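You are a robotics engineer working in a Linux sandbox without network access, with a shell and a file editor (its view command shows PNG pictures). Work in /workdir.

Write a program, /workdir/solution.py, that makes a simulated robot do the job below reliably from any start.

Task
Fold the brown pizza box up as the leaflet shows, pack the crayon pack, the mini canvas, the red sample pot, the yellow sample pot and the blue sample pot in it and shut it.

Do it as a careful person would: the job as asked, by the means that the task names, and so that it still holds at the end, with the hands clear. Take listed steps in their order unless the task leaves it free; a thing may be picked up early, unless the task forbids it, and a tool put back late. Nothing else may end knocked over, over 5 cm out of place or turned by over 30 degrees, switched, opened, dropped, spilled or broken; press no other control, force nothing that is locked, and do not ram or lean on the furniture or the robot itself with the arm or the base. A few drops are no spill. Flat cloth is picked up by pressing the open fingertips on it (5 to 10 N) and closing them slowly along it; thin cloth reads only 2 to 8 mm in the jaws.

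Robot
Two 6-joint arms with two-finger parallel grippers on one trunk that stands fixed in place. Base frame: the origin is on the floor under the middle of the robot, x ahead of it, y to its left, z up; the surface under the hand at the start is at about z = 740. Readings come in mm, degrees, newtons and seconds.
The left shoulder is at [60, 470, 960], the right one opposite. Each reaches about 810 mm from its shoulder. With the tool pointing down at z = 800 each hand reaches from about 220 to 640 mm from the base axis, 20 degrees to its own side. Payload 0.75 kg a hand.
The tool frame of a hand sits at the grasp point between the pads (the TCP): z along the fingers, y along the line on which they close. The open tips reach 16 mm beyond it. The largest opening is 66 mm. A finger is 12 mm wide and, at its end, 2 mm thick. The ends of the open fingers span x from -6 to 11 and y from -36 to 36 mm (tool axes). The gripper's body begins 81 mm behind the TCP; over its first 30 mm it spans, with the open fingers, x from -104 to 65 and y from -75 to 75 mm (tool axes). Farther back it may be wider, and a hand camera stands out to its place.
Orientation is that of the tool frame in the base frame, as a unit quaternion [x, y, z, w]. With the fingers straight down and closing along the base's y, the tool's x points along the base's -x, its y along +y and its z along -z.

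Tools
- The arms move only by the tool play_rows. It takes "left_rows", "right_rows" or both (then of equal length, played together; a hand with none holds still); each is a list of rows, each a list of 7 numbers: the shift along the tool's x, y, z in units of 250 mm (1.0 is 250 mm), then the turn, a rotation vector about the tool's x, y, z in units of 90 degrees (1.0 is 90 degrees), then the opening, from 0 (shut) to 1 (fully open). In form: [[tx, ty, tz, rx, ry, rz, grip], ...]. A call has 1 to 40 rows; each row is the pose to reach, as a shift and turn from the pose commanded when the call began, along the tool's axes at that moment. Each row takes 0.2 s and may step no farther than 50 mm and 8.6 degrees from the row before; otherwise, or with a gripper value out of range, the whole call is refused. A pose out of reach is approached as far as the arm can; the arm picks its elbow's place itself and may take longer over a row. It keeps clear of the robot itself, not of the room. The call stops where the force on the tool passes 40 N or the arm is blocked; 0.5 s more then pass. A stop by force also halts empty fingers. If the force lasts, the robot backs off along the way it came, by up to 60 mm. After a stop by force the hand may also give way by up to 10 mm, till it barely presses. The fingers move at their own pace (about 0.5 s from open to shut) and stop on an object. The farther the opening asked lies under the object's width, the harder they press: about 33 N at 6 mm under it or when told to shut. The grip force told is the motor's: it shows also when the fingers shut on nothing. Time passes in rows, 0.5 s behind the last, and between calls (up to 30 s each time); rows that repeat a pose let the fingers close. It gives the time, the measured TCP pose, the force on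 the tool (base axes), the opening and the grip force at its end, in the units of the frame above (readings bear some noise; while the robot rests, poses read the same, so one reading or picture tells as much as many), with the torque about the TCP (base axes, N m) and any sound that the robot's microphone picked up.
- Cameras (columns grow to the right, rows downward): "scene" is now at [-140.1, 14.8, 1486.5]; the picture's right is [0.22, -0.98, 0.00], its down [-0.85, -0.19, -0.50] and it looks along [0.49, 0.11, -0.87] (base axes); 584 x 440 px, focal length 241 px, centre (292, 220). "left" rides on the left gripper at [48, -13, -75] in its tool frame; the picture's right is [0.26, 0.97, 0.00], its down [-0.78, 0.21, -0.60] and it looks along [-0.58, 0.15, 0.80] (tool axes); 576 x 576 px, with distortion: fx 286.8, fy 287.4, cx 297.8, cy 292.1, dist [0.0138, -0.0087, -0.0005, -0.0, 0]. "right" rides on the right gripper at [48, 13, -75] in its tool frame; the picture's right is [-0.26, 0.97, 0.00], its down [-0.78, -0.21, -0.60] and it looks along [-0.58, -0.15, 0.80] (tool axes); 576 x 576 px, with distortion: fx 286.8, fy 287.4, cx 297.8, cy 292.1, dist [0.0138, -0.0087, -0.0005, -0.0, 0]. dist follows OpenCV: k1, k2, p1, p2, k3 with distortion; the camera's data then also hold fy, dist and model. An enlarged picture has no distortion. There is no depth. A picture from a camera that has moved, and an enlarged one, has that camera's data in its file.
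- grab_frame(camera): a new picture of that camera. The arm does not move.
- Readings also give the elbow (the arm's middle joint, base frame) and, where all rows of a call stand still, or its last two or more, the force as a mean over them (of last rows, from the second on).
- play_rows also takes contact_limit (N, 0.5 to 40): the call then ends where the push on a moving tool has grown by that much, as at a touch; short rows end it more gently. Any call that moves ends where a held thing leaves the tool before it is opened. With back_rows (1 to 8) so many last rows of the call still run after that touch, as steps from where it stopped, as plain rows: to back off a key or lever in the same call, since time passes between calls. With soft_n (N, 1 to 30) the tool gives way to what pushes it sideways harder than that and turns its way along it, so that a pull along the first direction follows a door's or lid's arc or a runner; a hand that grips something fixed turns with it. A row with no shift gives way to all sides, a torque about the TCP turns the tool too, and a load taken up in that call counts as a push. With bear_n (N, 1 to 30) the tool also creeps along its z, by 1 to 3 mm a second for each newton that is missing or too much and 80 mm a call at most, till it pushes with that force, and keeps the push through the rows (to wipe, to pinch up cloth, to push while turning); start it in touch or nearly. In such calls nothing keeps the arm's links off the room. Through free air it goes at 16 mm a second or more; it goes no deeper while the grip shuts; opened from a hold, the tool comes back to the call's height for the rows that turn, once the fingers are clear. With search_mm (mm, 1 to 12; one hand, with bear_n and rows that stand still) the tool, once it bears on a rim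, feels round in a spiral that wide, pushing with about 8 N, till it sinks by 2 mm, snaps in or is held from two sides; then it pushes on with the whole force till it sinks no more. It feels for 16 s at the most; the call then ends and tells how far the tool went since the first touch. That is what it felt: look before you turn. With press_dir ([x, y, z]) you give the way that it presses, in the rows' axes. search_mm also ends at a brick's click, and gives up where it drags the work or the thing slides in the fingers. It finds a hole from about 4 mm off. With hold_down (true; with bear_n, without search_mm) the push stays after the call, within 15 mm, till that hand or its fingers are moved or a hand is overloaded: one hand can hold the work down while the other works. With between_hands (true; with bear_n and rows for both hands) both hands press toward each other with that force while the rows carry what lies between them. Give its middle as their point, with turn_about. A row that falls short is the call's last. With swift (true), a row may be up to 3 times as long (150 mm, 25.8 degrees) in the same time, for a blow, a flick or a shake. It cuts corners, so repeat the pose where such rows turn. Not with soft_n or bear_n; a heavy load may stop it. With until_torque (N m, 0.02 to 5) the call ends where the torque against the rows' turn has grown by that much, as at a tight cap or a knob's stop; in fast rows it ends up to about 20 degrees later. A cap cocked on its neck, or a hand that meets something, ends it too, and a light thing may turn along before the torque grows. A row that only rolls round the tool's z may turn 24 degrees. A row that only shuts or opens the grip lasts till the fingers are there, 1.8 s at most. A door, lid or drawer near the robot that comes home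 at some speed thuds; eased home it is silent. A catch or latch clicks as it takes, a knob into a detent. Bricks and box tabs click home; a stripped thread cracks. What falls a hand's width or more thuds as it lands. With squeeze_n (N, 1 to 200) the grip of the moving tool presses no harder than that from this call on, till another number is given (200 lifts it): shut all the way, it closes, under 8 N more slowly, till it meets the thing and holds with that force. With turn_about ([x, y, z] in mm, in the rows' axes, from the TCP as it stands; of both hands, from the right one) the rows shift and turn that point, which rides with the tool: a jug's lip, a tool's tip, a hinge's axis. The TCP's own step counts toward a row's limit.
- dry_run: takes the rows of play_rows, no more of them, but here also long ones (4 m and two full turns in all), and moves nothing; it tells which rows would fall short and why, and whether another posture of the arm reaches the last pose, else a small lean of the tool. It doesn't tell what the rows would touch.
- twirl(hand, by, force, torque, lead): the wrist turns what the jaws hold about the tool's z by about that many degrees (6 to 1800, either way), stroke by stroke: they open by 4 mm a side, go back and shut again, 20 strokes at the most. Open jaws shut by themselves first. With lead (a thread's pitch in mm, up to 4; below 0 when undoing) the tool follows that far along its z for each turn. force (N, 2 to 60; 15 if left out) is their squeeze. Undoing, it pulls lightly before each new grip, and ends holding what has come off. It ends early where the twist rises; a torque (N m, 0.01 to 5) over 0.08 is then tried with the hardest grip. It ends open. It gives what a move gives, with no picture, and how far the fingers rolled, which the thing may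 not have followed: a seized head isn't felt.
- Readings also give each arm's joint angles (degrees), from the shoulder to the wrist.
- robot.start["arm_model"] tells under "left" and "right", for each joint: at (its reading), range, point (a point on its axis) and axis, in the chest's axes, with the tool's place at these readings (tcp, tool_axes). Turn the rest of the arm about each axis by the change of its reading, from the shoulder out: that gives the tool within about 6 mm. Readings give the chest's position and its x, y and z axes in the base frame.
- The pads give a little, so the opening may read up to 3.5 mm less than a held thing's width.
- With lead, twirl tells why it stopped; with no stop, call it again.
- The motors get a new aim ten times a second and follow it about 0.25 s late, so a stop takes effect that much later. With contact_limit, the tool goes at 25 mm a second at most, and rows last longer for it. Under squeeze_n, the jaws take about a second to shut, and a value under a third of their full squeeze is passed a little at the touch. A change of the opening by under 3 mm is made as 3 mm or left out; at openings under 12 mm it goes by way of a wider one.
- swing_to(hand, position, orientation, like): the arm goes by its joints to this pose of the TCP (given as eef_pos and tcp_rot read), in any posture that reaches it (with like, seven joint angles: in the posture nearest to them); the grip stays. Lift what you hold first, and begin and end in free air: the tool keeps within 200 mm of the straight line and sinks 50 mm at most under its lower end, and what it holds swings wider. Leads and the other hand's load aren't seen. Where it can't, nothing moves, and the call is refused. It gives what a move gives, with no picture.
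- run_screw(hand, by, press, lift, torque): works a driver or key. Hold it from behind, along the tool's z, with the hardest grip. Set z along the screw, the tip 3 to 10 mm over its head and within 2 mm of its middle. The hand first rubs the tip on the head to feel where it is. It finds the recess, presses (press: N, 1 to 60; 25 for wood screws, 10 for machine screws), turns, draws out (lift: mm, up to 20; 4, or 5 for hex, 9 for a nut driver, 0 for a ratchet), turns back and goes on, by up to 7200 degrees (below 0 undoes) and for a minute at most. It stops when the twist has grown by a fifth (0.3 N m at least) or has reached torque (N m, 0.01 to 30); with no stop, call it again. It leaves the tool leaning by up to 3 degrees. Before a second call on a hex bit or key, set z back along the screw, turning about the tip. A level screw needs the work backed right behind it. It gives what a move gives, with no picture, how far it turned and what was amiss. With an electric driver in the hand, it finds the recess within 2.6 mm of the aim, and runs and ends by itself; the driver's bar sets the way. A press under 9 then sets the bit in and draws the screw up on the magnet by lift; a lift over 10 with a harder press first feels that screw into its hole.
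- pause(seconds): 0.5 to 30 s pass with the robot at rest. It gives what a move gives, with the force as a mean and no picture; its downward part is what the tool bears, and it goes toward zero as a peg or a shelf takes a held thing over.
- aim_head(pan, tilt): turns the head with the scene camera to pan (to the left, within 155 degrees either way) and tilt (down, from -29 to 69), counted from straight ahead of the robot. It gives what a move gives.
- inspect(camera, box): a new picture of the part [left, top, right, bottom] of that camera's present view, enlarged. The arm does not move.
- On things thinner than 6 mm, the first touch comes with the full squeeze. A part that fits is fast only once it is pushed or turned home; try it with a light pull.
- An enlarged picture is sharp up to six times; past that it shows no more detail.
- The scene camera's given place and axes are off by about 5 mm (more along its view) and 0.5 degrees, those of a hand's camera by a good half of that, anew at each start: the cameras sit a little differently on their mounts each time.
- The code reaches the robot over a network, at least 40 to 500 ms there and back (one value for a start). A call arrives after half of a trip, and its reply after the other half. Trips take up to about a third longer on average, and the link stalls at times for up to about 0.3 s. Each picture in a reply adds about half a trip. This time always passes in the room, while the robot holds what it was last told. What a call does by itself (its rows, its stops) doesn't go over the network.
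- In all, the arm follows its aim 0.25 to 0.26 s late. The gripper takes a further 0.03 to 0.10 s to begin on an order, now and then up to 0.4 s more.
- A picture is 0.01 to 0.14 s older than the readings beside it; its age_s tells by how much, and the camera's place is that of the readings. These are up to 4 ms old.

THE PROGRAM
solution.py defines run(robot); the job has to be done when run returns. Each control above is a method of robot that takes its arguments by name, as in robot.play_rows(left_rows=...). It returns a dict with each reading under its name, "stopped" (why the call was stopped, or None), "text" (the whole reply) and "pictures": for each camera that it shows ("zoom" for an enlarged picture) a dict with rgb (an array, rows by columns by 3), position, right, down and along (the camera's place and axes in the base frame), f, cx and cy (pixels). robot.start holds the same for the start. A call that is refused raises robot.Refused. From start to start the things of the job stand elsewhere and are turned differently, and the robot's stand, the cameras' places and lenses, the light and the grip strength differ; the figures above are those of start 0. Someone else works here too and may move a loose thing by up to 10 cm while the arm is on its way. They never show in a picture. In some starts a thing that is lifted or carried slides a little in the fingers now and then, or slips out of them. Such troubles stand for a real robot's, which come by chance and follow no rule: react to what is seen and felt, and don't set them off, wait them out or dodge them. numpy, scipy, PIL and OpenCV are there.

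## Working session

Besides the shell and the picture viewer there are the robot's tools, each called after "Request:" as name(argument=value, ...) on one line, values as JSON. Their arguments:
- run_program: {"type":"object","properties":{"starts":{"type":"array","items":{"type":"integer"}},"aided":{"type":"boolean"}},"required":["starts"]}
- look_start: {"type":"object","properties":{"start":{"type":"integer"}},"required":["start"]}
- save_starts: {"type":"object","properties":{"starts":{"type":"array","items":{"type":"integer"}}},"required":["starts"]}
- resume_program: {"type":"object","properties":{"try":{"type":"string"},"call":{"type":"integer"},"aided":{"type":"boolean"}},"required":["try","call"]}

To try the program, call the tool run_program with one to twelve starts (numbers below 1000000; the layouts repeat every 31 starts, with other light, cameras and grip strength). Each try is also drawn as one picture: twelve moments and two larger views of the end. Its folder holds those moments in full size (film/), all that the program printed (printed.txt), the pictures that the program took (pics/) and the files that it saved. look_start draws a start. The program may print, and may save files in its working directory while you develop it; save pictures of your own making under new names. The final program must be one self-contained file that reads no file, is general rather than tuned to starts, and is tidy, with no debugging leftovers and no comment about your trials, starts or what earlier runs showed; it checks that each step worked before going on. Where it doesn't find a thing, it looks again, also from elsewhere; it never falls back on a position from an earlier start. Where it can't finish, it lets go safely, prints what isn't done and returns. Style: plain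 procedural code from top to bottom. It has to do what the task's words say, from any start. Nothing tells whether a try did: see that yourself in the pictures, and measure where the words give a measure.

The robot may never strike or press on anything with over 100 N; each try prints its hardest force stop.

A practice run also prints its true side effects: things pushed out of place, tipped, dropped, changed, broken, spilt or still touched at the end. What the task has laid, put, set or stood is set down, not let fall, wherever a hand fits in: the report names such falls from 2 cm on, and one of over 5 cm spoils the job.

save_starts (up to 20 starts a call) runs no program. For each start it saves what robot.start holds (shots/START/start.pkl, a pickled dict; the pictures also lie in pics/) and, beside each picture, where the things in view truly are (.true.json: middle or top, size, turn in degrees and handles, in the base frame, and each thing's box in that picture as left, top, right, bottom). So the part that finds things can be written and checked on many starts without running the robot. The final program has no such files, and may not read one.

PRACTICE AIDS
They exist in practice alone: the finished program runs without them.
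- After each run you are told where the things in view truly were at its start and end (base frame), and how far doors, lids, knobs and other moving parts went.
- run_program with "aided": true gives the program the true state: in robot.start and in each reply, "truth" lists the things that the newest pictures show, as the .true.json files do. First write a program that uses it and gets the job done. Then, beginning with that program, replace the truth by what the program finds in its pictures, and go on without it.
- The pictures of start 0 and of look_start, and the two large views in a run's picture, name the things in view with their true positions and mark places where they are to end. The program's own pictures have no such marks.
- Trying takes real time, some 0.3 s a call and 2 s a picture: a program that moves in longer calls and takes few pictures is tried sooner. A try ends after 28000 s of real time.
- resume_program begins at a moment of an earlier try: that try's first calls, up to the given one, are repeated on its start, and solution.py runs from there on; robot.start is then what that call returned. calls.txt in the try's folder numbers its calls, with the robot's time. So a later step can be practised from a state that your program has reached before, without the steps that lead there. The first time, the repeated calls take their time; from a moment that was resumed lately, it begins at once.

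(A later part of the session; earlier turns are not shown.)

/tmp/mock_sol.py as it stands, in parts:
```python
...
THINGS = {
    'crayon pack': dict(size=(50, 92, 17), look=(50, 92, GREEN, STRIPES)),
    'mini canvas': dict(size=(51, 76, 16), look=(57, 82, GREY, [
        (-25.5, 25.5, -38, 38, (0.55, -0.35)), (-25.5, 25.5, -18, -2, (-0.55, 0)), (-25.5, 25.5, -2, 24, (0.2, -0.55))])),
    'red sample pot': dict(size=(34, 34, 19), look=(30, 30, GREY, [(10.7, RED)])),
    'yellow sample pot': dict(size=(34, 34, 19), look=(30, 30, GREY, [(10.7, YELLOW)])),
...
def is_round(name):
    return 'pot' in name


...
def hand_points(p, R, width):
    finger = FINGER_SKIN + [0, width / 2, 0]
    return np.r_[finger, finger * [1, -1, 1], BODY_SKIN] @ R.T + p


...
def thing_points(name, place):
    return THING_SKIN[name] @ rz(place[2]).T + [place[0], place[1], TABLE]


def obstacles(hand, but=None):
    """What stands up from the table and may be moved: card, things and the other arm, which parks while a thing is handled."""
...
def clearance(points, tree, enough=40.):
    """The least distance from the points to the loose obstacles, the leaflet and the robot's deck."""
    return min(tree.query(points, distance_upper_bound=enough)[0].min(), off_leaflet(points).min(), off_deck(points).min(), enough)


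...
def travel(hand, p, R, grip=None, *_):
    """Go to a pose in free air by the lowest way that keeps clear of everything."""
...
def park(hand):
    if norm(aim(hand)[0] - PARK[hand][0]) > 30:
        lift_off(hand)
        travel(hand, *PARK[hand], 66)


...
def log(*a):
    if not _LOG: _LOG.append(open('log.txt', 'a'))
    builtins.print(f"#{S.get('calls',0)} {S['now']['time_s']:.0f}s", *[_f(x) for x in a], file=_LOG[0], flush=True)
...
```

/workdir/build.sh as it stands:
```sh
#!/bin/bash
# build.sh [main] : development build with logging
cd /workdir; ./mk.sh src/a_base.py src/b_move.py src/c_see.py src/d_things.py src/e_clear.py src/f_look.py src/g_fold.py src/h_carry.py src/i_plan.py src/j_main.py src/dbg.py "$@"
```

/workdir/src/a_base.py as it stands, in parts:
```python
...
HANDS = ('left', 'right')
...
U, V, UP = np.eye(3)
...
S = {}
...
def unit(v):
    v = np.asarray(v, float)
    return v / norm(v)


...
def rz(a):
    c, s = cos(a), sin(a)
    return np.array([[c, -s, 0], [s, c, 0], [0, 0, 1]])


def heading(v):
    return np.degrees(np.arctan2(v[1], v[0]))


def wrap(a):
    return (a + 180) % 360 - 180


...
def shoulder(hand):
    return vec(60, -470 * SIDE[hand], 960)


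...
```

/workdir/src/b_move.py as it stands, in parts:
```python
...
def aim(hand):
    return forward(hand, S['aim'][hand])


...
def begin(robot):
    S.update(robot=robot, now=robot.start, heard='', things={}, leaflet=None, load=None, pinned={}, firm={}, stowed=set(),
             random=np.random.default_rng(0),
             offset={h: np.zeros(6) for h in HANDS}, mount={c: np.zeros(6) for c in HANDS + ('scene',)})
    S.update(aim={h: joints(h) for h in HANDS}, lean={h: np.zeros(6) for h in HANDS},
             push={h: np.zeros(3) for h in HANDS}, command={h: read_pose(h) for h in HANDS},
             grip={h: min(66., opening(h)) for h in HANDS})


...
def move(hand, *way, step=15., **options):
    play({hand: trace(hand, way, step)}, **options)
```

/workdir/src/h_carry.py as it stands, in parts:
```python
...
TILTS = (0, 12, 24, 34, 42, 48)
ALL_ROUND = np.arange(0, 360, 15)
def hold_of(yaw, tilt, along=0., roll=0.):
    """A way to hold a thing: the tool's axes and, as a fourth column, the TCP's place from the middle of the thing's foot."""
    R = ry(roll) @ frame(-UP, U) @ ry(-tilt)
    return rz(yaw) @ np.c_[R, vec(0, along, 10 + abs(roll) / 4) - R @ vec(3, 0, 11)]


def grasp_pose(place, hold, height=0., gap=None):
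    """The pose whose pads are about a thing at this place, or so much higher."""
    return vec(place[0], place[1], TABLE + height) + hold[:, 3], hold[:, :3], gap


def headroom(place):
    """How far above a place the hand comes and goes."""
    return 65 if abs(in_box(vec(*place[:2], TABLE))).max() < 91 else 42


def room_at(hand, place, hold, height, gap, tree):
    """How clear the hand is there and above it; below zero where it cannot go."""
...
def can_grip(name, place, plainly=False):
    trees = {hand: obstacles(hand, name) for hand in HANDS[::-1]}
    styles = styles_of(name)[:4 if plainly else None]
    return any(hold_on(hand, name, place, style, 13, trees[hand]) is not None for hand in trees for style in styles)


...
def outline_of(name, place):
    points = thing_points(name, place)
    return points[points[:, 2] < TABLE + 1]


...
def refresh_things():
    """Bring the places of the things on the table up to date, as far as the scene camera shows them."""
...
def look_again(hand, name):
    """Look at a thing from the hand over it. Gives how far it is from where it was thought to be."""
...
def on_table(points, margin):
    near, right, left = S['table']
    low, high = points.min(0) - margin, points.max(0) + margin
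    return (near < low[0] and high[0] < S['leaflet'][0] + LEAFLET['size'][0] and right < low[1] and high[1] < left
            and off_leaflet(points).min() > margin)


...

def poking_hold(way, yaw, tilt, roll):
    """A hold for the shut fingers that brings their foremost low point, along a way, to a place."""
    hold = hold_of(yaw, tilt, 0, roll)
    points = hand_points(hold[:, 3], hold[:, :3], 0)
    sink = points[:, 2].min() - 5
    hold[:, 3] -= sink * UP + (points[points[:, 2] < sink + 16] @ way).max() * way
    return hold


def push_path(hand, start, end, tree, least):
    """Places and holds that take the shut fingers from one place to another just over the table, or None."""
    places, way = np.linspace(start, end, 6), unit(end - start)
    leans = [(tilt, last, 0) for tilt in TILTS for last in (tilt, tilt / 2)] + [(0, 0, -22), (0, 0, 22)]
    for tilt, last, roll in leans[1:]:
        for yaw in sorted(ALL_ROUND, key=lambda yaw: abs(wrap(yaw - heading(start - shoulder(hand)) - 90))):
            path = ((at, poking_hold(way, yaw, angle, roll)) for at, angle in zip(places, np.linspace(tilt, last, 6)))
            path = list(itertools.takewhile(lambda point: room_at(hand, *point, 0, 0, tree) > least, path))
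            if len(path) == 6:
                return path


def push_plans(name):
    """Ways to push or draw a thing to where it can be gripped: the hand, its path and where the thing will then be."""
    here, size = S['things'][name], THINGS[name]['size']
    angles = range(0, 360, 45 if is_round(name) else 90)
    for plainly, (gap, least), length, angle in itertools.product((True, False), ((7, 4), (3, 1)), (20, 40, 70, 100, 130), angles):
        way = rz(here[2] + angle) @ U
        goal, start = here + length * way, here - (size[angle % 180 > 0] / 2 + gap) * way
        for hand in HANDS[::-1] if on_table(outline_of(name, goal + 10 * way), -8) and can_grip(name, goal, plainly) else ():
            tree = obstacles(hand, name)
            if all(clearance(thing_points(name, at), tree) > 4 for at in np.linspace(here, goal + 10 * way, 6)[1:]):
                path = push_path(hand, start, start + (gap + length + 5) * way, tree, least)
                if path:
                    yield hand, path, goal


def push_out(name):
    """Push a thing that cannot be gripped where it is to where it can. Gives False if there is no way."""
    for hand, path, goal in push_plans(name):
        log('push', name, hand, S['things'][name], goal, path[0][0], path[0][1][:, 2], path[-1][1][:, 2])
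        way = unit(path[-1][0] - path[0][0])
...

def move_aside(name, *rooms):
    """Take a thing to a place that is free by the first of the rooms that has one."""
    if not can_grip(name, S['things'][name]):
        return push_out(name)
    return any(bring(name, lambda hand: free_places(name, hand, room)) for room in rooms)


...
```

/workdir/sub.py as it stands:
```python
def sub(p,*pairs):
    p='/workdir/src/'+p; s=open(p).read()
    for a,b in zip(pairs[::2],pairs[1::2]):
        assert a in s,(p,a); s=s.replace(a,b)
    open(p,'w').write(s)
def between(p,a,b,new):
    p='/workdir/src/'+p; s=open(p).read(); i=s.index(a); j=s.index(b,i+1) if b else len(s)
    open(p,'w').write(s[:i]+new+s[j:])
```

```bash
cd /workdir; python3 - <<'E'
exec(open('/workdir/sub.py').read())
between('h_carry.py','def poking_hold(','def move_aside(', '''def poking_hold(way, yaw, tilt, roll):
    """A hold for the shut fingers that brings their foremost low point, along a way, to a place."""
    hold = hold_of(yaw, tilt, 0, roll)
    points = hand_points(hold[:, 3], hold[:, :3], 0)
    sink = points[:, 2].min() - 5
    hold[:, 3] -= sink * UP + (points[points[:, 2] < sink + 16] @ way).max() * way
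    return hold


def push_path(hand, start, end, top, tree, least):
    """Places, holds and heights that take the shut fingers from one place to another, on a top or else just over the table."""
    places, way = np.linspace(start, end, 6), unit(end - start) * (not top)
    height = top - 7 if top else 0
    leans = [(tilt, last, 0) for tilt in TILTS for last in ((tilt,) if top else (tilt, tilt / 2))] + [(0, 0, -22), (0, 0, 22)]
    for tilt, last, roll in leans:
        for yaw in sorted(ALL_ROUND, key=lambda yaw: abs(wrap(yaw - heading(start - shoulder(hand)) - 90))):
            path = ((at, poking_hold(way, yaw, angle, roll), height) for at, angle in zip(places, np.linspace(tilt, last, 6)))
            path = list(itertools.takewhile(lambda point: room_at(hand, *point, 0, tree) > least, path))
            if len(path) == 6:
                return path


def push_plans(name):
    """Ways to slide a thing to where it can be gripped, by its top or by its side: the hand, its path, its push and
    where the thing will then be."""
    here, size = S['things'][name], THINGS[name]['size']
    manners = [(0, 6), (7, 4), (3, 1)][::-1 if name in S['slippery'] else 1]
    angles = range(0, 360, 45 if is_round(name) else 90)
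    for plainly, (gap, least), length, angle in itertools.product((True, False), manners, (25, 45, 70, 100, 130), angles):
        way = rz(here[2] + angle) @ U
        goal, start = here + length * way, here - (size[angle % 180 > 0] / 2 + gap) * way * bool(gap)
        for hand in HANDS[::-1] if on_table(outline_of(name, goal), -8) and can_grip(name, goal - 8 * way, plainly) else ():
            tree = obstacles(hand, name)
            if all(clearance(thing_points(name, at), tree) > 4 for at in np.linspace(here, goal + 5 * way, 6)[1:]):
                path = push_path(hand, start, start + (gap + length) * way, 0 if gap else size[2], tree, least)
                if path:
                    yield hand, path, 2 * way - 6 * UP * (not gap), goal


def push_out(name):
    """Slide a thing that cannot be gripped where it is to where it can. Gives False if there is no way."""
    for hand, path, push, goal in push_plans(name):
        log('push', name, hand, S['things'][name], goal, push, path[0][0], path[0][1][:, 2], path[-1][1][:, 2])
        (start, first, height), (end, last, _), before = path[0], path[-1], S['things'][name]
        park(HANDS[hand == 'left'])
        travel(hand, *grasp_pose(start, first, height + headroom(start), 66 if height else 0))
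        if height and look_again(hand, name) > 6:
            return True
        move(hand, grasp_pose(start, first, 22, 0), step=8, squeeze_n=200)
        move(hand, grasp_pose(*path[0]) + (push * UP,), step=5)
        move(hand, *[grasp_pose(*point) + (push,) for point in path[1:]], step=5)
        S['things'][name] = goal
        move(hand, grasp_pose(end - 2 * push * [1, 1, 0], last, height + 8), grasp_pose(end, last, height + headroom(end)), step=10)
        travel(hand, aim(hand)[0] + 5 * UP, aim(hand)[1], 66)
        look_again(hand, name)
        if height and norm(S['things'].get(name, goal)[:2] - goal[:2]) > norm(goal - before) / 2:
            S['slippery'].add(name)
        return True
    return False


''')
sub('b_move.py' if "stowed=set()" in open('/workdir/src/b_move.py').read() else 'a_base.py',"stowed=set(),","stowed=set(), slippery=set(),")
E
grep -n "slippery" src/*.py | cut -c1-150
```

```text
src/b_move.py:43:    S.update(robot=robot, now=robot.start, heard='', things={}, leaflet=None, load=None, pinned={}, firm={}, stowed=set(), slippery=s
src/h_carry.py:268:    manners = [(0, 6), (7, 4), (3, 1)][::-1 if name in S['slippery'] else 1]
src/h_carry.py:298:            S['slippery'].add(name)
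```

```bash
cd /workdir; python3 - <<'E'
exec(open('/workdir/sub.py').read())
between('h_carry.py','def push_out(','def move_aside(', '''def push_out(name):
    """Slide a thing that cannot be gripped where it is to where it can. Gives False if there is no way."""
    for hand, path, push, goal in push_plans(name):
        log('push', name, hand, S['things'][name], goal, push, path[0][0], path[0][1][:, 2], path[-1][1][:, 2])
        (start, first, height), (end, last, _) = path[0], path[-1]
        park(HANDS[hand == 'left'])
        travel(hand, *grasp_pose(start, first, height + headroom(start), 0))
        move(hand, grasp_pose(start, first, 22), step=8, squeeze_n=200)
        move(hand, grasp_pose(*path[0]) + (push * UP,), step=5)
        move(hand, *[grasp_pose(*point) + (push,) for point in path[1:]], step=5)
        S['things'][name] = goal
        S['pushes'][name] += 1
        move(hand, grasp_pose(end - 2 * push * [1, 1, 0], last, height + 8), grasp_pose(end, last, height + headroom(end)), step=10)
        park(hand)
        refresh_things()
        return True
    return False


''')
sub('b_move.py'," slippery=set(),","\n             pushes=collections.Counter(),")
sub('h_carry.py',"manners = [(0, 6), (7, 4), (3, 1)][::-1 if name in S['slippery'] else 1]","manners = np.roll([(0, 6), (7, 4), (3, 1)], -(S['pushes'][name] % 2), 0)",
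'''    """Ways to slide a thing to where it can be gripped, by its top or by its side: the hand, its path, its push and
    where the thing will then be."""''','''    """Ways to slide a thing to where it can be gripped, by its top or, every other time, rather by its side: the hand,
    its path, its push and where the thing will then be."""''')
E
./build.sh; for k in 5 11 29 3; do timeout 250 python3 -u dev/p3.py $k v 2>&1 | grep -v '^plan\|^dragg\|travel' | cut -c1-250 | grep -A3 "^push\|HITCH" | head -8 > /tmp/o$k.txt & done; wait; cat /tmp/o{5,11,29,3}.txt
```

```text
push crayon pack right [632.0 -126.0 -135.0] [561.3 -196.7 -135.0] [-1.4 -1.4 -6.0] [632.0 -126.0 -135.0] [0.4 0.2 -0.9] [0.4 0.2 -0.9]
take crayon pack right height -0.0 width 50 tilt 0.0 off 0.0 to [330.6 -69.0 86.0]
5 cpu 42 min 19.5 drags 2 takes 8 pushes 1 [] {}
push crayon pack right [667.0 -168.0 68.0] [650.1 -209.7 68.0] [-0.7 -1.9 -6.0] [667.0 -168.0 68.0] [0.5 0.3 -0.8] [0.5 0.3 -0.8]
take crayon pack right height 0.0 width 50 tilt 34.0 off 0.0 to [339.0 -68.3 86.0]
11 cpu 43 min 19.9 drags 3 takes 8 pushes 1 [] {}
push mini canvas right [221.0 -218.0 12.0] [265.0 -208.6 12.0] [2.0 0.4 -6.0] [221.0 -218.0 12.0] [0.0 0.0 -1.0] [0.0 0.0 -1.0]
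take mini canvas right height 0.0 width 51 tilt 0.0 off 0.0 to [304.6 19.2 78.0]
29 cpu 44 min 19.4 drags 4 takes 6 pushes 1 [] {}
push blue sample pot right [529.0 -8.0 -5.0] [553.9 -10.2 -5.0] [2.0 -0.2 -6.0] [529.0 -8.0 -5.0] [0.2 0.6 -0.7] [0.2 0.6 -0.7]
take blue sample pot right height 0.0 width 34 tilt 34.0 off 0.0 to [418.4 -2.2 86.0]
3 cpu 43 min 19.2 drags 2 takes 7 pushes 1 [] {}
```

```bash
cd /workdir; ./build.sh; rm -rf old/src_087; cp -r src old/src_087
```

```text
(no output)
```

Request:
run_program(starts=[65,68,77,87,90,91,38,43,49,50,51,52], aided=true)

```text
start 65: the program ran to its end; ended at 1239 s after 553 calls; force stops 0; side effects: none; picture: runs/087_start65/film.png
truly, at the start (base frame, mm): brown pizza box middle [381.0, 171.0, 741.0], turned 9.0 degrees; crayon pack middle [404.0, -132.0, 748.0], turned -93.0 degrees; brown pizza box inside top [381.0, 172.0, 742.0], turned 9.0 degrees; mini canvas middle [262.0, -110.0, 748.0], turned 91.0 degrees; red sample pot middle [404.0, -192.0, 749.0], turned -1.0 degrees; yellow sample pot middle [517.0, -152.0, 749.0], turned -113.0 degrees; blue sample pot middle [529.0, -8.0, 749.0], turned -5.0 degrees; brown pizza box front wall middle [401.0, 52.0, 741.0], turned to -0.0 degrees (shut 90.0, open 0.0); brown pizza box left side middle [266.0, 152.0, 741.0], turned to 0.0 degrees (shut 90.0, open 0.0); brown pizza box left front ear middle [286.0, 32.0, 741.0], turned to -0.0 degrees (shut 90.0, open 0.0); brown pizza box wall top middle [405.0, 24.0, 741.0], turned to -0.0 degrees (shut 90.0, open 0.0); brown pizza box inner wall middle [410.0, -4.0, 741.0], turned to -0.0 degrees (shut 90.0, open 0.0); brown pizza box right side middle [497.0, 190.0,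 741.0], turned to 0.0 degrees (shut 90.0, open 0.0); brown pizza box right front ear middle [516.0, 70.0, 741.0], turned to -0.0 degrees (shut 90.0, open 0.0); brown pizza box back wall middle [361.0, 290.0, 741.0], turned to -0.0 degrees (shut 90.0, open 0.0); brown pizza box left back ear middle [246.0, 270.0, 741.0], turned to 0.0 degrees (shut 90.0, open 0.0)
truly, at the end (base frame, mm): brown pizza box wall top middle [357.0, -139.0, 793.0], turned to 89.8 degrees (shut 90.0, open 0.0); brown pizza box front wall middle [357.0, -141.0, 767.0], turned to 89.5 degrees (shut 90.0, open 0.0); brown pizza box left front ear middle [296.0, -133.0, 767.0], turned to 89.6 degrees (shut 90.0, open 0.0); brown pizza box inner wall middle [358.0, -136.0, 767.0], turned to 89.4 degrees (shut 90.0, open 0.0); brown pizza box lid flap middle [358.0, -133.0, 765.0], turned to 87.2 degrees (shut 90.0, open 0.0)
truly, parts that move: brown pizza box front wall turns from 90 (shut) to 0 (open) degrees: -0 at the start, -0 to 91.1 on the way, 89.5 at the end; brown pizza box left side turns from 90 (shut) to 0 (open) degrees: 0 at the start, 0 to 147.8 on the way, 89.2 at the end; brown pizza box left front ear turns from 90 (shut) to 0 (open) degrees: -0 at the start, -24.2 to 157.4 on the way, 89.6 at the end; brown pizza box wall top turns from 90 (shut) to 0 (open) degrees: -0 at the start, -0 to 102.3 on the way, 89.8 at the end; brown pizza box inner wall turns from 90 (shut) to 0 (open) degrees: -0 at the start, -0 to 106.7 on the way, 89.4 at the end; brown pizza box right side turns from 90 (shut) to 0 (open) degrees: 0 at the start, 0 to 147 on the way, 89.4 at the end; brown pizza box right front ear turns from 90 (shut) to 0 (open) degrees: -0 at the start, -21.1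 to 156.6 on the way, 89.6 at the end; brown pizza box back wall turns from 90 (shut) to 0 (open) degrees: -0 at the start, -0.2 to 90.5 on the way, 89.1 at the end

start 68: the program ran to its end; ended at 1351 s after 607 calls; force stops 0; side effects: none; picture: runs/087_start68/film.png
truly, at the start (base frame, mm): brown pizza box middle [326.0, 185.0, 741.0], turned 16.0 degrees; crayon pack middle [372.0, -111.0, 748.0], turned -163.0 degrees; brown pizza box inside top [326.0, 186.0, 742.0], turned 16.0 degrees; mini canvas middle [264.0, -134.0, 748.0], turned -96.0 degrees; red sample pot middle [470.0, -132.0, 749.0], turned 112.0 degrees; yellow sample pot middle [479.0, -55.0, 749.0], turned 118.0 degrees; blue sample pot middle [604.0, -63.0, 749.0], turned 13.0 degrees; brown pizza box left side middle [214.0, 152.0, 741.0], turned to 0.0 degrees (shut 90.0, open 0.0); brown pizza box inner wall middle [376.0, 15.0, 741.0], turned to -0.0 degrees (shut 90.0, open 0.0); brown pizza box left front ear middle [249.0, 36.0, 741.0], turned to -0.0 degrees (shut 90.0, open 0.0); brown pizza box front wall middle [360.0, 69.0, 741.0], turned to -0.0 degrees (shut 90.0, open 0.0); brown pizza box wall top middle [369.0, 42.0, 741.0], turned to -0.0 degrees (shut 90.0, open 0.0); brown pizza box left back ear middle [180.0, 267.0, 741.0], turned to 0.0 degrees (shut 90.0, open 0.0); brown pizza box back wall middle [292.0, 301.0, 741.0], turned to -0.0 degrees (shut 90.0, open 0.0); brown pizza box right side middle [439.0, 218.0, 741.0], turned to 0.0 degrees (shut 90.0, open 0.0); brown pizza box right front ear middle [473.0, 102.0, 741.0], turned to -0.0 degrees (shut 90.0, open 0.0)
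truly, at the end (base frame, mm): brown pizza box middle [369.0, -47.0, 741.0], turned -6.0 degrees; brown pizza box wall top middle [359.0, -139.0, 793.0], turned to 89.5 degrees (shut 90.0, open 0.0); brown pizza box front wall middle [359.0, -141.0, 767.0], turned to 89.5 degrees (shut 90.0, open 0.0); brown pizza box inner wall middle [360.0, -136.0, 767.0], turned to 89.7 degrees (shut 90.0, open 0.0); brown pizza box lid flap middle [360.0, -133.0, 765.0], turned to 86.8 degrees (shut 90.0, open 0.0)
truly, parts that move: brown pizza box left side turns from 90 (shut) to 0 (open) degrees: 0 at the start, 0 to 149 on the way, 89.2 at the end; brown pizza box inner wall turns from 90 (shut) to 0 (open) degrees: -0 at the start, -0 to 106.4 on the way, 89.7 at the end; brown pizza box left front ear turns from 90 (shut) to 0 (open) degrees: -0 at the start, -27.7 to 154.9 on the way, 89.6 at the end; brown pizza box front wall turns from 90 (shut) to 0 (open) degrees: -0 at the start, -0 to 91.3 on the way, 89.5 at the end; brown pizza box wall top turns from 90 (shut) to 0 (open) degrees: -0 at the start, -0 to 102.5 on the way, 89.5 at the end; brown pizza box left back ear turns from 90 (shut) to 0 (open) degrees: 0 at the start, -27.7 to 153.9 on the way, 89.5 at the end; brown pizza box back wall turns from 90 (shut) to 0 (open) degrees: -0 at the start, -0.2 to 90.5 on the way, 88.7 at the end; brown pizza box right side turns from 90 (shut) to 0 (open) degrees: 0 at the start, 0 to 147.8 on the way, 89.4 at the end

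start 77: the program ran to its end; ended at 1239 s after 582 calls; force stops 1, the hardest at 40 N; side effects: none; picture: runs/087_start77/film.png
truly, at the start (base frame, mm): brown pizza box middle [365.0, 155.0, 741.0], turned 22.0 degrees; crayon pack middle [576.0, -143.0, 748.0], turned 129.0 degrees; brown pizza box inside top [364.0, 157.0, 742.0], turned 22.0 degrees; mini canvas middle [443.0, -193.0, 748.0], turned 126.0 degrees; red sample pot middle [389.0, -282.0, 749.0], turned -45.0 degrees; yellow sample pot middle [623.0, -243.0, 749.0], turned 155.0 degrees; blue sample pot middle [326.0, -141.0, 749.0], turned -154.0 degrees; brown pizza box front wall middle [410.0, 44.0, 741.0], turned to -0.0 degrees (shut 90.0, open 0.0); brown pizza box left front ear middle [302.0, -1.0, 741.0], turned to -0.0 degrees (shut 90.0, open 0.0); brown pizza box wall top middle [421.0, 17.0, 741.0], turned to -0.0 degrees (shut 90.0, open 0.0); brown pizza box left side middle [256.0, 111.0, 741.0], turned to 0.0 degrees (shut 90.0, open 0.0); brown pizza box inner wall middle [432.0, -9.0, 741.0], turned to -0.0 degrees (shut 90.0, open 0.0); brown pizza box right front ear middle [519.0, 87.0, 741.0], turned to -0.0 degrees (shut 90.0, open 0.0); brown pizza box right side middle [473.0, 200.0, 741.0], turned to -0.0 degrees (shut 90.0, open 0.0); brown pizza box back wall middle [319.0, 267.0, 741.0], turned to -0.0 degrees (shut 90.0, open 0.0); brown pizza box left back ear middle [212.0, 223.0, 741.0], turned to 0.0 degrees (shut 90.0, open 0.0)
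truly, at the end (base frame, mm): brown pizza box middle [381.0, -50.0, 741.0], turned -2.0 degrees; brown pizza box wall top middle [378.0, -143.0, 793.0], turned to 89.6 degrees (shut 90.0, open 0.0); brown pizza box left front ear middle [316.0, -141.0, 767.0], turned to 89.6 degrees (shut 90.0, open 0.0); brown pizza box front wall middle [378.0, -145.0, 767.0], turned to 89.5 degrees (shut 90.0, open 0.0); brown pizza box inner wall middle [378.0, -140.0, 767.0], turned to 89.7 degrees (shut 90.0, open 0.0); brown pizza box lid flap middle [378.0, -137.0, 765.0], turned to 87.1 degrees (shut 90.0, open 0.0)
truly, parts that move: brown pizza box front wall turns from 90 (shut) to 0 (open) degrees: -0 at the start, -0 to 91 on the way, 89.5 at the end; brown pizza box left front ear turns from 90 (shut) to 0 (open) degrees: -0 at the start, -21.7 to 156.3 on the way, 89.6 at the end; brown pizza box wall top turns from 90 (shut) to 0 (open) degrees: -0 at the start, -0 to 102.3 on the way, 89.6 at the end; brown pizza box left side turns from 90 (shut) to 0 (open) degrees: 0 at the start, 0 to 147.1 on the way, 89.2 at the end; brown pizza box inner wall turns from 90 (shut) to 0 (open) degrees: -0 at the start, -0 to 107 on the way, 89.7 at the end; brown pizza box right front ear turns from 90 (shut) to 0 (open) degrees: -0 at the start, -27.7 to 156.3 on the way, 89.6 at the end; brown pizza box right side turns from 90 (shut) to 0 (open) degrees: -0 at the start, -0 to 149.9 on the way, 89.2 at the end; brown pizza box back wall turns from 90 (shut) to 0 (open) degrees: -0 at the start, -0.2 to 90.5 on the way, 89 at the end

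start 87: the program ran to its end; ended at 1238 s after 559 calls; force stops 0; side effects: none; picture: runs/087_start87/film.png
truly, at the start (base frame, mm): brown pizza box middle [461.0, 178.0, 741.0], turned -11.0 degrees; crayon pack middle [504.0, -158.0, 748.0], turned 171.0 degrees; brown pizza box inside top [461.0, 179.0, 742.0], turned -11.0 degrees; mini canvas middle [364.0, -174.0, 748.0], turned -1.0 degrees; red sample pot middle [661.0, -232.0, 749.0], turned 152.0 degrees; yellow sample pot middle [567.0, -44.0, 749.0], turned 163.0 degrees; blue sample pot middle [629.0, -145.0, 749.0], turned 60.0 degrees; brown pizza box left front ear middle [323.0, 81.0, 741.0], turned to -0.0 degrees (shut 90.0, open 0.0); brown pizza box left side middle [346.0, 200.0, 741.0], turned to 0.0 degrees (shut 90.0, open 0.0); brown pizza box front wall middle [438.0, 59.0, 741.0], turned to -0.0 degrees (shut 90.0, open 0.0); brown pizza box wall top middle [432.0, 31.0, 741.0], turned to -0.0 degrees (shut 90.0, open 0.0); brown pizza box inner wall middle [427.0, 4.0, 741.0], turned to -0.0 degrees (shut 90.0, open 0.0); brown pizza box left back ear middle [369.0, 318.0, 741.0], turned to 0.0 degrees (shut 90.0, open 0.0); brown pizza box back wall middle [483.0, 296.0, 741.0], turned to -0.0 degrees (shut 90.0, open 0.0); brown pizza box right front ear middle [552.0, 36.0, 741.0], turned to -0.0 degrees (shut 90.0, open 0.0); brown pizza box right side middle [575.0, 156.0, 741.0], turned to 0.0 degrees (shut 90.0, open 0.0)
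truly, at the end (base frame, mm): brown pizza box middle [393.0, -62.0, 741.0], turned -9.0 degrees; brown pizza box wall top middle [378.0, -154.0, 793.0], turned to 90.1 degrees (shut 90.0, open 0.0); brown pizza box front wall middle [378.0, -156.0, 767.0], turned to 89.5 degrees (shut 90.0, open 0.0); brown pizza box inner wall middle [378.0, -151.0, 767.0], turned to 89.1 degrees (shut 90.0, open 0.0); brown pizza box lid flap middle [379.0, -148.0, 765.0], turned to 87.6 degrees (shut 90.0, open 0.0)
truly, parts that move: brown pizza box left front ear turns from 90 (shut) to 0 (open) degrees: -0 at the start, -20.9 to 157.2 on the way, 89.6 at the end; brown pizza box left side turns from 90 (shut) to 0 (open) degrees: 0 at the start, 0 to 146.8 on the way, 89.2 at the end; brown pizza box front wall turns from 90 (shut) to 0 (open) degrees: -0 at the start, -0 to 91.6 on the way, 89.5 at the end; brown pizza box wall top turns from 90 (shut) to 0 (open) degrees: -0 at the start, -0.1 to 102.2 on the way, 90.1 at the end; brown pizza box inner wall turns from 90 (shut) to 0 (open) degrees: -0 at the start, -0 to 105.4 on the way, 89.1 at the end; brown pizza box left back ear turns from 90 (shut) to 0 (open) degrees: 0 at the start, -20.9 to 155.2 on the way, 90 at the end; brown pizza box back wall turns from 90 (shut) to 0 (open) degrees: -0 at the start, -0.2 to 90.5 on the way, 89.3 at the end; brown pizza box right front ear turns from 90 (shut) to 0 (open) degrees: -0 at the start, -27.7 to 156.9 on the way, 89.6 at the end

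start 90: the program ran to its end; ended at 1572 s after 707 calls; force stops 0; side effects: none; picture: runs/087_start90/film.png
truly, at the start (base frame, mm): brown pizza box middle [434.0, 345.0, 741.0], turned 17.0 degrees; crayon pack middle [485.0, 63.0, 748.0], turned -17.0 degrees; brown pizza box inside top [433.0, 346.0, 742.0], turned 17.0 degrees; mini canvas middle [357.0, 38.0, 748.0], turned -98.0 degrees; red sample pot middle [308.0, 128.0, 749.0], turned -136.0 degrees; yellow sample pot middle [637.0, 149.0, 749.0], turned 134.0 degrees; blue sample pot middle [445.0, -34.0, 749.0], turned -5.0 degrees; brown pizza box left side middle [322.0, 311.0, 741.0], turned to 0.0 degrees (shut 90.0, open 0.0); brown pizza box left back ear middle [287.0, 426.0, 741.0], turned to 0.0 degrees (shut 90.0, open 0.0); brown pizza box left front ear middle [357.0, 195.0, 741.0], turned to -0.0 degrees (shut 90.0, open 0.0); brown pizza box back wall middle [399.0, 461.0, 741.0], turned to -0.0 degrees (shut 90.0, open 0.0); brown pizza box front wall middle [469.0, 229.0, 741.0], turned to -0.0 degrees (shut 90.0, open 0.0); brown pizza box wall top middle [477.0, 202.0, 741.0], turned to -0.0 degrees (shut 90.0, open 0.0); brown pizza box right side middle [546.0, 379.0, 741.0], turned to 0.0 degrees (shut 90.0, open 0.0); brown pizza box inner wall middle [485.0, 176.0, 741.0], turned to -0.0 degrees (shut 90.0, open 0.0); brown pizza box right back ear middle [511.0, 494.0, 741.0], turned to 0.0 degrees (shut 90.0, open 0.0)
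truly, at the end (base frame, mm): brown pizza box middle [298.0, 25.0, 741.0], turned -9.0 degrees; crayon pack middle [268.0, -3.0, 750.0], turned 81.0 degrees; brown pizza box inside top [298.0, 26.0, 742.0], turned -9.0 degrees; mini canvas middle [272.0, 68.0, 750.0], turned -100.0 degrees; red sample pot middle [344.0, -25.0, 751.0], turned 179.0 degrees; yellow sample pot middle [354.0, 25.0, 751.0], turned 119.0 degrees; blue sample pot middle [338.0, 68.0, 751.0], turned -21.0 degrees; brown pizza box lid flap middle [349.0, 331.0, 860.0], turned to 59.6 degrees (shut 90.0, open 0.0); brown pizza box left lid wing middle [247.0, 256.0, 822.0], turned to 89.6 degrees (shut 90.0, open 0.0); brown pizza box lid middle [335.0, 246.0, 801.0], turned to -1.6 degrees (shut 90.0, open 0.0); brown pizza box right lid wing middle [418.0, 228.0, 821.0], turned to 96.1 degrees (shut 90.0, open 0.0); brown pizza box wall top middle [283.0, -66.0, 793.0], turned to 89.8 degrees (shut 90.0, open 0.0); brown pizza box front wall middle [282.0, -69.0, 767.0], turned to 89.5 degrees (shut 90.0, open 0.0); brown pizza box inner wall middle [283.0, -64.0, 767.0], turned to 89.4 degrees (shut 90.0, open 0.0)
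truly, parts that move: brown pizza box left side turns from 90 (shut) to 0 (open) degrees: 0 at the start, 0 to 148.3 on the way, 89.3 at the end; brown pizza box left back ear turns from 90 (shut) to 0 (open) degrees: 0 at the start, -25.8 to 155.5 on the way, 89.4 at the end; brown pizza box left front ear turns from 90 (shut) to 0 (open) degrees: -0 at the start, -25.9 to 155.5 on the way, 89.6 at the end; brown pizza box back wall turns from 90 (shut) to 0 (open) degrees: -0 at the start, -0.2 to 26 on the way, 25.8 at the end; brown pizza box front wall turns from 90 (shut) to 0 (open) degrees: -0 at the start, -0 to 92.5 on the way, 89.5 at the end; brown pizza box wall top turns from 90 (shut) to 0 (open) degrees: -0 at the start, -0.1 to 102.6 on the way, 89.8 at the end; brown pizza box right side turns from 90 (shut) to 0 (open) degrees: 0 at the start, 0 to 147.7 on the way, 89.2 at the end; brown pizza box inner wall turns from 90 (shut) to 0 (open) degrees: -0 at the start, -0 to 106.6 on the way, 89.4 at the end
Not done: the lid does not stay shut (neither hand can slide the box)

start 91: the program ran to its end; ended at 1321 s after 501 calls; force stops 12, the hardest at 45 N; side effects: none; picture: runs/087_start91/film.png
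truly, at the start (base frame, mm): brown pizza box middle [360.0, 97.0, 741.0], turned 10.0 degrees; crayon pack middle [325.0, -194.0, 748.0], turned -25.0 degrees; brown pizza box inside top [360.0, 98.0, 742.0], turned 10.0 degrees; mini canvas middle [221.0, -218.0, 748.0], turned 12.0 degrees; red sample pot middle [438.0, -147.0, 749.0], turned -39.0 degrees; yellow sample pot middle [532.0, -188.0, 749.0], turned -93.0 degrees; blue sample pot middle [503.0, -130.0, 749.0], turned -21.0 degrees; brown pizza box left side middle [245.0, 76.0, 741.0], turned to 0.0 degrees (shut 90.0, open 0.0); brown pizza box left front ear middle [267.0, -44.0, 741.0], turned to -0.0 degrees (shut 90.0, open 0.0); brown pizza box front wall middle [382.0, -22.0, 741.0], turned to -0.0 degrees (shut 90.0, open 0.0); brown pizza box wall top middle [387.0, -50.0, 741.0], turned to -0.0 degrees (shut 90.0, open 0.0); brown pizza box inner wall middle [392.0, -77.0, 741.0], turned to -0.0 degrees (shut 90.0, open 0.0); brown pizza box left back ear middle [224.0, 194.0, 741.0], turned to 0.0 degrees (shut 90.0, open 0.0); brown pizza box back wall middle [338.0, 216.0, 741.0], turned to -0.0 degrees (shut 90.0, open 0.0); brown pizza box right side middle [475.0, 118.0, 741.0], turned to 0.0 degrees (shut 90.0, open 0.0); brown pizza box right front ear middle [497.0, -2.0, 741.0], turned to -0.0 degrees (shut 90.0, open 0.0)
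truly, at the end (base frame, mm): brown pizza box middle [358.0, 36.0, 741.0], turned 4.0 degrees; crayon pack middle [328.0, -241.0, 748.0], turned -90.0 degrees; brown pizza box inside top [358.0, 37.0, 742.0], turned 4.0 degrees; mini canvas middle [221.0, -218.0, 748.0], turned 12.0 degrees; red sample pot middle [462.0, -181.0, 749.0], turned -53.0 degrees; yellow sample pot middle [532.0, -188.0, 749.0], turned -93.0 degrees; blue sample pot middle [503.0, -130.0, 749.0], turned -21.0 degrees; brown pizza box wall top middle [364.0, -56.0, 793.0], turned to 90.3 degrees (shut 90.0, open 0.0); brown pizza box inner wall middle [364.0, -53.0, 767.0], turned to 88.9 degrees (shut 90.0, open 0.0); brown pizza box front wall middle [364.0, -58.0, 767.0], turned to 89.5 degrees (shut 90.0, open 0.0); brown pizza box left front ear middle [302.0, -60.0, 767.0], turned to 89.6 degrees (shut 90.0, open 0.0); brown pizza box left side middle [267.0, 31.0, 767.0], turned to 89.7 degrees (shut 90.0, open 0.0); brown pizza box right back ear middle [416.0, 132.0, 767.0], turned to 90.0 degrees (shut 90.0, open 0.0); brown pizza box right side middle [449.0, 42.0, 767.0], turned to 89.2 degrees (shut 90.0, open 0.0); brown pizza box left back ear middle [289.0, 124.0, 767.0], turned to 90.1 degrees (shut 90.0, open 0.0); brown pizza box back wall middle [350.0, 157.0, 741.0], turned to 0.1 degrees (shut 90.0, open 0.0)
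truly, parts that move: brown pizza box left side turns from 90 (shut) to 0 (open) degrees: 0 at the start, 0 to 150.1 on the way, 89.7 at the end; brown pizza box left front ear turns from 90 (shut) to 0 (open) degrees: -0 at the start, -27.7 to 155.3 on the way, 89.6 at the end; brown pizza box front wall turns from 90 (shut) to 0 (open) degrees: -0 at the start, -0 to 91.7 on the way, 89.5 at the end; brown pizza box wall top turns from 90 (shut) to 0 (open) degrees: -0 at the start, -0 to 102 on the way, 90.3 at the end; brown pizza box inner wall turns from 90 (shut) to 0 (open) degrees: -0 at the start, -0 to 107.4 on the way, 88.9 at the end; brown pizza box left back ear turns from 90 (shut) to 0 (open) degrees: 0 at the start, -27.7 to 155.2 on the way, 90.1 at the end; brown pizza box back wall turns from 90 (shut) to 0 (open) degrees: -0 at the start, -0 to 0.2 on the way, 0.1 at the end; brown pizza box right side turns from 90 (shut) to 0 (open) degrees: 0 at the start, 0 to 148.4 on the way, 89.2 at the end
Not done: the lid's far wing does not stand (stopped in row 13 (left hand): the force on the tool passed its limit at 40 N (the readings are from after the stop) (hand on the other arm); the commanded pose is now the measured one)

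start 38: the program ran to its end; ended at 1522 s after 636 calls; force stops 8, the hardest at 42 N; side effects: none; picture: runs/087_start38/film.png
truly, at the start (base frame, mm): brown pizza box middle [375.0, 156.0, 741.0], turned -6.0 degrees; crayon pack middle [362.0, -166.0, 748.0], turned -77.0 degrees; brown pizza box inside top [376.0, 157.0, 742.0], turned -6.0 degrees; mini canvas middle [265.0, -83.0, 748.0], turned -94.0 degrees; red sample pot middle [491.0, -172.0, 749.0], turned -158.0 degrees; yellow sample pot middle [544.0, -90.0, 749.0], turned 87.0 degrees; blue sample pot middle [632.0, -77.0, 749.0], turned 112.0 degrees; brown pizza box front wall middle [363.0, 35.0, 741.0], turned to -0.0 degrees (shut 90.0, open 0.0); brown pizza box left side middle [259.0, 167.0, 741.0], turned to 0.0 degrees (shut 90.0, open 0.0); brown pizza box left front ear middle [247.0, 46.0, 741.0], turned to -0.0 degrees (shut 90.0, open 0.0); brown pizza box wall top middle [360.0, 7.0, 741.0], turned to -0.0 degrees (shut 90.0, open 0.0); brown pizza box inner wall middle [358.0, -21.0, 741.0], turned to -0.0 degrees (shut 90.0, open 0.0); brown pizza box right side middle [492.0, 144.0, 741.0], turned to 0.0 degrees (shut 90.0, open 0.0); brown pizza box back wall middle [388.0, 276.0, 741.0], turned to -0.0 degrees (shut 90.0, open 0.0); brown pizza box right front ear middle [479.0, 23.0, 741.0], turned to -0.0 degrees (shut 90.0, open 0.0); brown pizza box left back ear middle [271.0, 287.0, 741.0], turned to 0.0 degrees (shut 90.0, open 0.0)
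truly, at the end (base frame, mm): brown pizza box wall top middle [363.0, -137.0, 793.0], turned to 89.8 degrees (shut 90.0, open 0.0); brown pizza box front wall middle [363.0, -139.0, 767.0], turned to 89.5 degrees (shut 90.0, open 0.0); brown pizza box inner wall middle [363.0, -134.0, 767.0], turned to 89.5 degrees (shut 90.0, open 0.0); brown pizza box lid flap middle [363.0, -131.0, 765.0], turned to 87.4 degrees (shut 90.0, open 0.0)
truly, parts that move: brown pizza box front wall turns from 90 (shut) to 0 (open) degrees: -0 at the start, -0 to 91.9 on the way, 89.5 at the end; brown pizza box left side turns from 90 (shut) to 0 (open) degrees: 0 at the start, 0 to 147 on the way, 89.2 at the end; brown pizza box left front ear turns from 90 (shut) to 0 (open) degrees: -0 at the start, -21.9 to 155.5 on the way, 89.6 at the end; brown pizza box wall top turns from 90 (shut) to 0 (open) degrees: -0 at the start, -0 to 102 on the way, 89.8 at the end; brown pizza box inner wall turns from 90 (shut) to 0 (open) degrees: -0 at the start, -0 to 104.2 on the way, 89.5 at the end; brown pizza box right side turns from 90 (shut) to 0 (open) degrees: 0 at the start, 0 to 148.8 on the way, 89.2 at the end; brown pizza box back wall turns from 90 (shut) to 0 (open) degrees: -0 at the start, -0.2 to 90.5 on the way, 89.3 at the end; brown pizza box right front ear turns from 90 (shut) to 0 (open) degrees: -0 at the start, -26.3 to 156.3 on the way, 89.6 at the end

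start 43: the program ran to its end; ended at 1301 s after 580 calls; force stops 0; side effects: none; picture: runs/087_start43/film.png
truly, at the start (base frame, mm): brown pizza box middle [358.0, 145.0, 741.0], turned -6.0 degrees; crayon pack middle [374.0, -122.0, 748.0], turned -33.0 degrees; brown pizza box inside top [358.0, 146.0, 742.0], turned -6.0 degrees; mini canvas middle [273.0, -142.0, 748.0], turned -172.0 degrees; red sample pot middle [516.0, -117.0, 749.0], turned -3.0 degrees; yellow sample pot middle [545.0, -58.0, 749.0], turned 169.0 degrees; blue sample pot middle [635.0, -87.0, 749.0], turned 155.0 degrees; brown pizza box back wall middle [371.0, 265.0, 741.0], turned to -0.0 degrees (shut 90.0, open 0.0); brown pizza box right side middle [475.0, 132.0, 741.0], turned to 0.0 degrees (shut 90.0, open 0.0); brown pizza box right back ear middle [487.0, 252.0, 741.0], turned to 0.0 degrees (shut 90.0, open 0.0); brown pizza box left side middle [242.0, 157.0, 741.0], turned to 0.0 degrees (shut 90.0, open 0.0); brown pizza box left back ear middle [255.0, 276.0, 741.0], turned to 0.0 degrees (shut 90.0, open 0.0); brown pizza box front wall middle [346.0, 25.0, 741.0], turned to -0.0 degrees (shut 90.0, open 0.0); brown pizza box wall top middle [343.0, -4.0, 741.0], turned to -0.0 degrees (shut 90.0, open 0.0); brown pizza box right front ear middle [462.0, 12.0, 741.0], turned to -0.0 degrees (shut 90.0, open 0.0); brown pizza box lid middle [383.0, 381.0, 741.0], turned to 0.0 degrees (shut 90.0, open 0.0)
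truly, at the end (base frame, mm): brown pizza box wall top middle [379.0, -142.0, 793.0], turned to 89.8 degrees (shut 90.0, open 0.0); brown pizza box left front ear middle [317.0, -137.0, 767.0], turned to 89.6 degrees (shut 90.0, open 0.0); brown pizza box front wall middle [379.0, -145.0, 767.0], turned to 89.5 degrees (shut 90.0, open 0.0); brown pizza box inner wall middle [379.0, -139.0, 767.0], turned to 89.4 degrees (shut 90.0, open 0.0); brown pizza box lid flap middle [379.0, -137.0, 765.0], turned to 88.1 degrees (shut 90.0, open 0.0)
truly, parts that move: brown pizza box back wall turns from 90 (shut) to 0 (open) degrees: -0 at the start, -0.2 to 90.5 on the way, 89.8 at the end; brown pizza box right side turns from 90 (shut) to 0 (open) degrees: 0 at the start, 0 to 148.8 on the way, 89.3 at the end; brown pizza box right back ear turns from 90 (shut) to 0 (open) degrees: 0 at the start, -26.3 to 155 on the way, 89.6 at the end; brown pizza box left side turns from 90 (shut) to 0 (open) degrees: 0 at the start, 0 to 148.6 on the way, 89.2 at the end; brown pizza box left back ear turns from 90 (shut) to 0 (open) degrees: 0 at the start, -26.4 to 155.1 on the way, 89.7 at the end; brown pizza box front wall turns from 90 (shut) to 0 (open) degrees: -0 at the start, -0 to 91.6 on the way, 89.5 at the end; brown pizza box wall top turns from 90 (shut) to 0 (open) degrees: -0 at the start, -0 to 101.8 on the way, 89.8 at the end; brown pizza box right front ear turns from 90 (shut) to 0 (open) degrees: -0 at the start, -26.4 to 153.8 on the way, 89.6 at the end

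start 49: the program ran to its end; ended at 1400 s after 573 calls; force stops 0; side effects: none; picture: runs/087_start49/film.png
truly, at the start (base frame, mm): brown pizza box middle [380.0, 133.0, 741.0], turned 14.0 degrees; crayon pack middle [483.0, -195.0, 748.0], turned 176.0 degrees; brown pizza box inside top [379.0, 134.0, 742.0], turned 14.0 degrees; mini canvas middle [302.0, -130.0, 748.0], turned -23.0 degrees; red sample pot middle [480.0, -105.0, 749.0], turned -128.0 degrees; yellow sample pot middle [666.0, -214.0, 749.0], turned 153.0 degrees; blue sample pot middle [578.0, -216.0, 749.0], turned 159.0 degrees; brown pizza box left side middle [266.0, 105.0, 741.0], turned to 0.0 degrees (shut 90.0, open 0.0); brown pizza box front wall middle [408.0, 16.0, 741.0], turned to -0.0 degrees (shut 90.0, open 0.0); brown pizza box left front ear middle [295.0, -13.0, 741.0], turned to -0.0 degrees (shut 90.0, open 0.0); brown pizza box wall top middle [415.0, -12.0, 741.0], turned to -0.0 degrees (shut 90.0, open 0.0); brown pizza box inner wall middle [422.0, -39.0, 741.0], turned to -0.0 degrees (shut 90.0, open 0.0); brown pizza box right side middle [493.0, 161.0, 741.0], turned to 0.0 degrees (shut 90.0, open 0.0); brown pizza box back wall middle [351.0, 250.0, 741.0], turned to -0.0 degrees (shut 90.0, open 0.0); brown pizza box right front ear middle [522.0, 43.0, 741.0], turned to -0.0 degrees (shut 90.0, open 0.0); brown pizza box left back ear middle [238.0, 222.0, 741.0], turned to 0.0 degrees (shut 90.0, open 0.0)
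truly, at the end (base frame, mm): brown pizza box middle [387.0, -39.0, 741.0], turned -3.0 degrees; brown pizza box wall top middle [382.0, -132.0, 793.0], turned to 89.2 degrees (shut 90.0, open 0.0); brown pizza box left front ear middle [320.0, -128.0, 767.0], turned to 89.6 degrees (shut 90.0, open 0.0); brown pizza box front wall middle [381.0, -134.0, 767.0], turned to 89.5 degrees (shut 90.0, open 0.0); brown pizza box inner wall middle [382.0, -129.0, 767.0], turned to 90.0 degrees (shut 90.0, open 0.0); brown pizza box lid flap middle [382.0, -126.0, 765.0], turned to 87.6 degrees (shut 90.0, open 0.0)
truly, parts that move: brown pizza box left side turns from 90 (shut) to 0 (open) degrees: 0 at the start, 0 to 145.9 on the way, 89.2 at the end; brown pizza box front wall turns from 90 (shut) to 0 (open) degrees: -0 at the start, -0 to 90.7 on the way, 89.5 at the end; brown pizza box left front ear turns from 90 (shut) to 0 (open) degrees: -0 at the start, -18.3 to 156.5 on the way, 89.6 at the end; brown pizza box wall top turns from 90 (shut) to 0 (open) degrees: -0 at the start, -0 to 101.9 on the way, 89.2 at the end; brown pizza box inner wall turns from 90 (shut) to 0 (open) degrees: -0 at the start, -0 to 106.9 on the way, 90 at the end; brown pizza box right side turns from 90 (shut) to 0 (open) degrees: 0 at the start, 0 to 150.3 on the way, 89.2 at the end; brown pizza box back wall turns from 90 (shut) to 0 (open) degrees: -0 at the start, -0.2 to 90.5 on the way, 89.3 at the end; brown pizza box right front ear turns from 90 (shut) to 0 (open) degrees: -0 at the start, -27.7 to 155.4 on the way, 89.6 at the end

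start 50: the program ran to its end; ended at 1400 s after 583 calls; force stops 0; side effects: none; picture: runs/087_start50/film.png
truly, at the start (base frame, mm): brown pizza box middle [321.0, 91.0, 741.0], turned -13.0 degrees; crayon pack middle [429.0, -205.0, 748.0], turned 36.0 degrees; brown pizza box inside top [321.0, 92.0, 742.0], turned -13.0 degrees; mini canvas middle [284.0, -198.0, 748.0], turned -8.0 degrees; red sample pot middle [507.0, -67.0, 749.0], turned -71.0 degrees; yellow sample pot middle [570.0, -182.0, 749.0], turned -76.0 degrees; blue sample pot middle [658.0, -230.0, 749.0], turned -147.0 degrees; brown pizza box front wall middle [293.0, -27.0, 741.0], turned to -0.0 degrees (shut 90.0, open 0.0); brown pizza box inner wall middle [280.0, -82.0, 741.0], turned to -0.0 degrees (shut 90.0, open 0.0); brown pizza box left side middle [207.0, 118.0, 741.0], turned to -0.0 degrees (shut 90.0, open 0.0); brown pizza box wall top middle [287.0, -54.0, 741.0], turned to -0.0 degrees (shut 90.0, open 0.0); brown pizza box left front ear middle [179.0, -1.0, 741.0], turned to -0.0 degrees (shut 90.0, open 0.0); brown pizza box right front ear middle [407.0, -54.0, 741.0], turned to -0.0 degrees (shut 90.0, open 0.0); brown pizza box right side middle [435.0, 64.0, 741.0], turned to 0.0 degrees (shut 90.0, open 0.0); brown pizza box back wall middle [348.0, 208.0, 741.0], turned to -0.0 degrees (shut 90.0, open 0.0); brown pizza box left back ear middle [234.0, 234.0, 741.0], turned to 0.0 degrees (shut 90.0, open 0.0)
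truly, at the end (base frame, mm): brown pizza box middle [375.0, -56.0, 741.0], turned -12.0 degrees; brown pizza box wall top middle [355.0, -147.0, 793.0], turned to 89.8 degrees (shut 90.0, open 0.0); brown pizza box front wall middle [355.0, -149.0, 767.0], turned to 89.5 degrees (shut 90.0, open 0.0); brown pizza box inner wall middle [356.0, -144.0, 767.0], turned to 89.4 degrees (shut 90.0, open 0.0); brown pizza box left front ear middle [295.0, -133.0, 767.0], turned to 89.6 degrees (shut 90.0, open 0.0); brown pizza box lid flap middle [357.0, -141.0, 765.0], turned to 87.6 degrees (shut 90.0, open 0.0)
truly, parts that move: brown pizza box front wall turns from 90 (shut) to 0 (open) degrees: -0 at the start, -0 to 90.9 on the way, 89.5 at the end; brown pizza box inner wall turns from 90 (shut) to 0 (open) degrees: -0 at the start, -0 to 107.7 on the way, 89.4 at the end; brown pizza box left side turns from 90 (shut) to 0 (open) degrees: -0 at the start, -0 to 146.3 on the way, 89.2 at the end; brown pizza box wall top turns from 90 (shut) to 0 (open) degrees: -0 at the start, -0 to 102.4 on the way, 89.8 at the end; brown pizza box left front ear turns from 90 (shut) to 0 (open) degrees: -0 at the start, -19.6 to 155 on the way, 89.6 at the end; brown pizza box right front ear turns from 90 (shut) to 0 (open) degrees: -0 at the start, -29.6 to 155.3 on the way, 89.6 at the end; brown pizza box right side turns from 90 (shut) to 0 (open) degrees: 0 at the start, 0 to 150.8 on the way, 89.2 at the end; brown pizza box back wall turns from 90 (shut) to 0 (open) degrees: -0 at the start, -0.2 to 90.5 on the way, 89.4 at the end

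start 51: the program ran to its end; ended at 1125 s after 477 calls; force stops 8, the hardest at 42 N; side effects: none; picture: runs/087_start51/film.png
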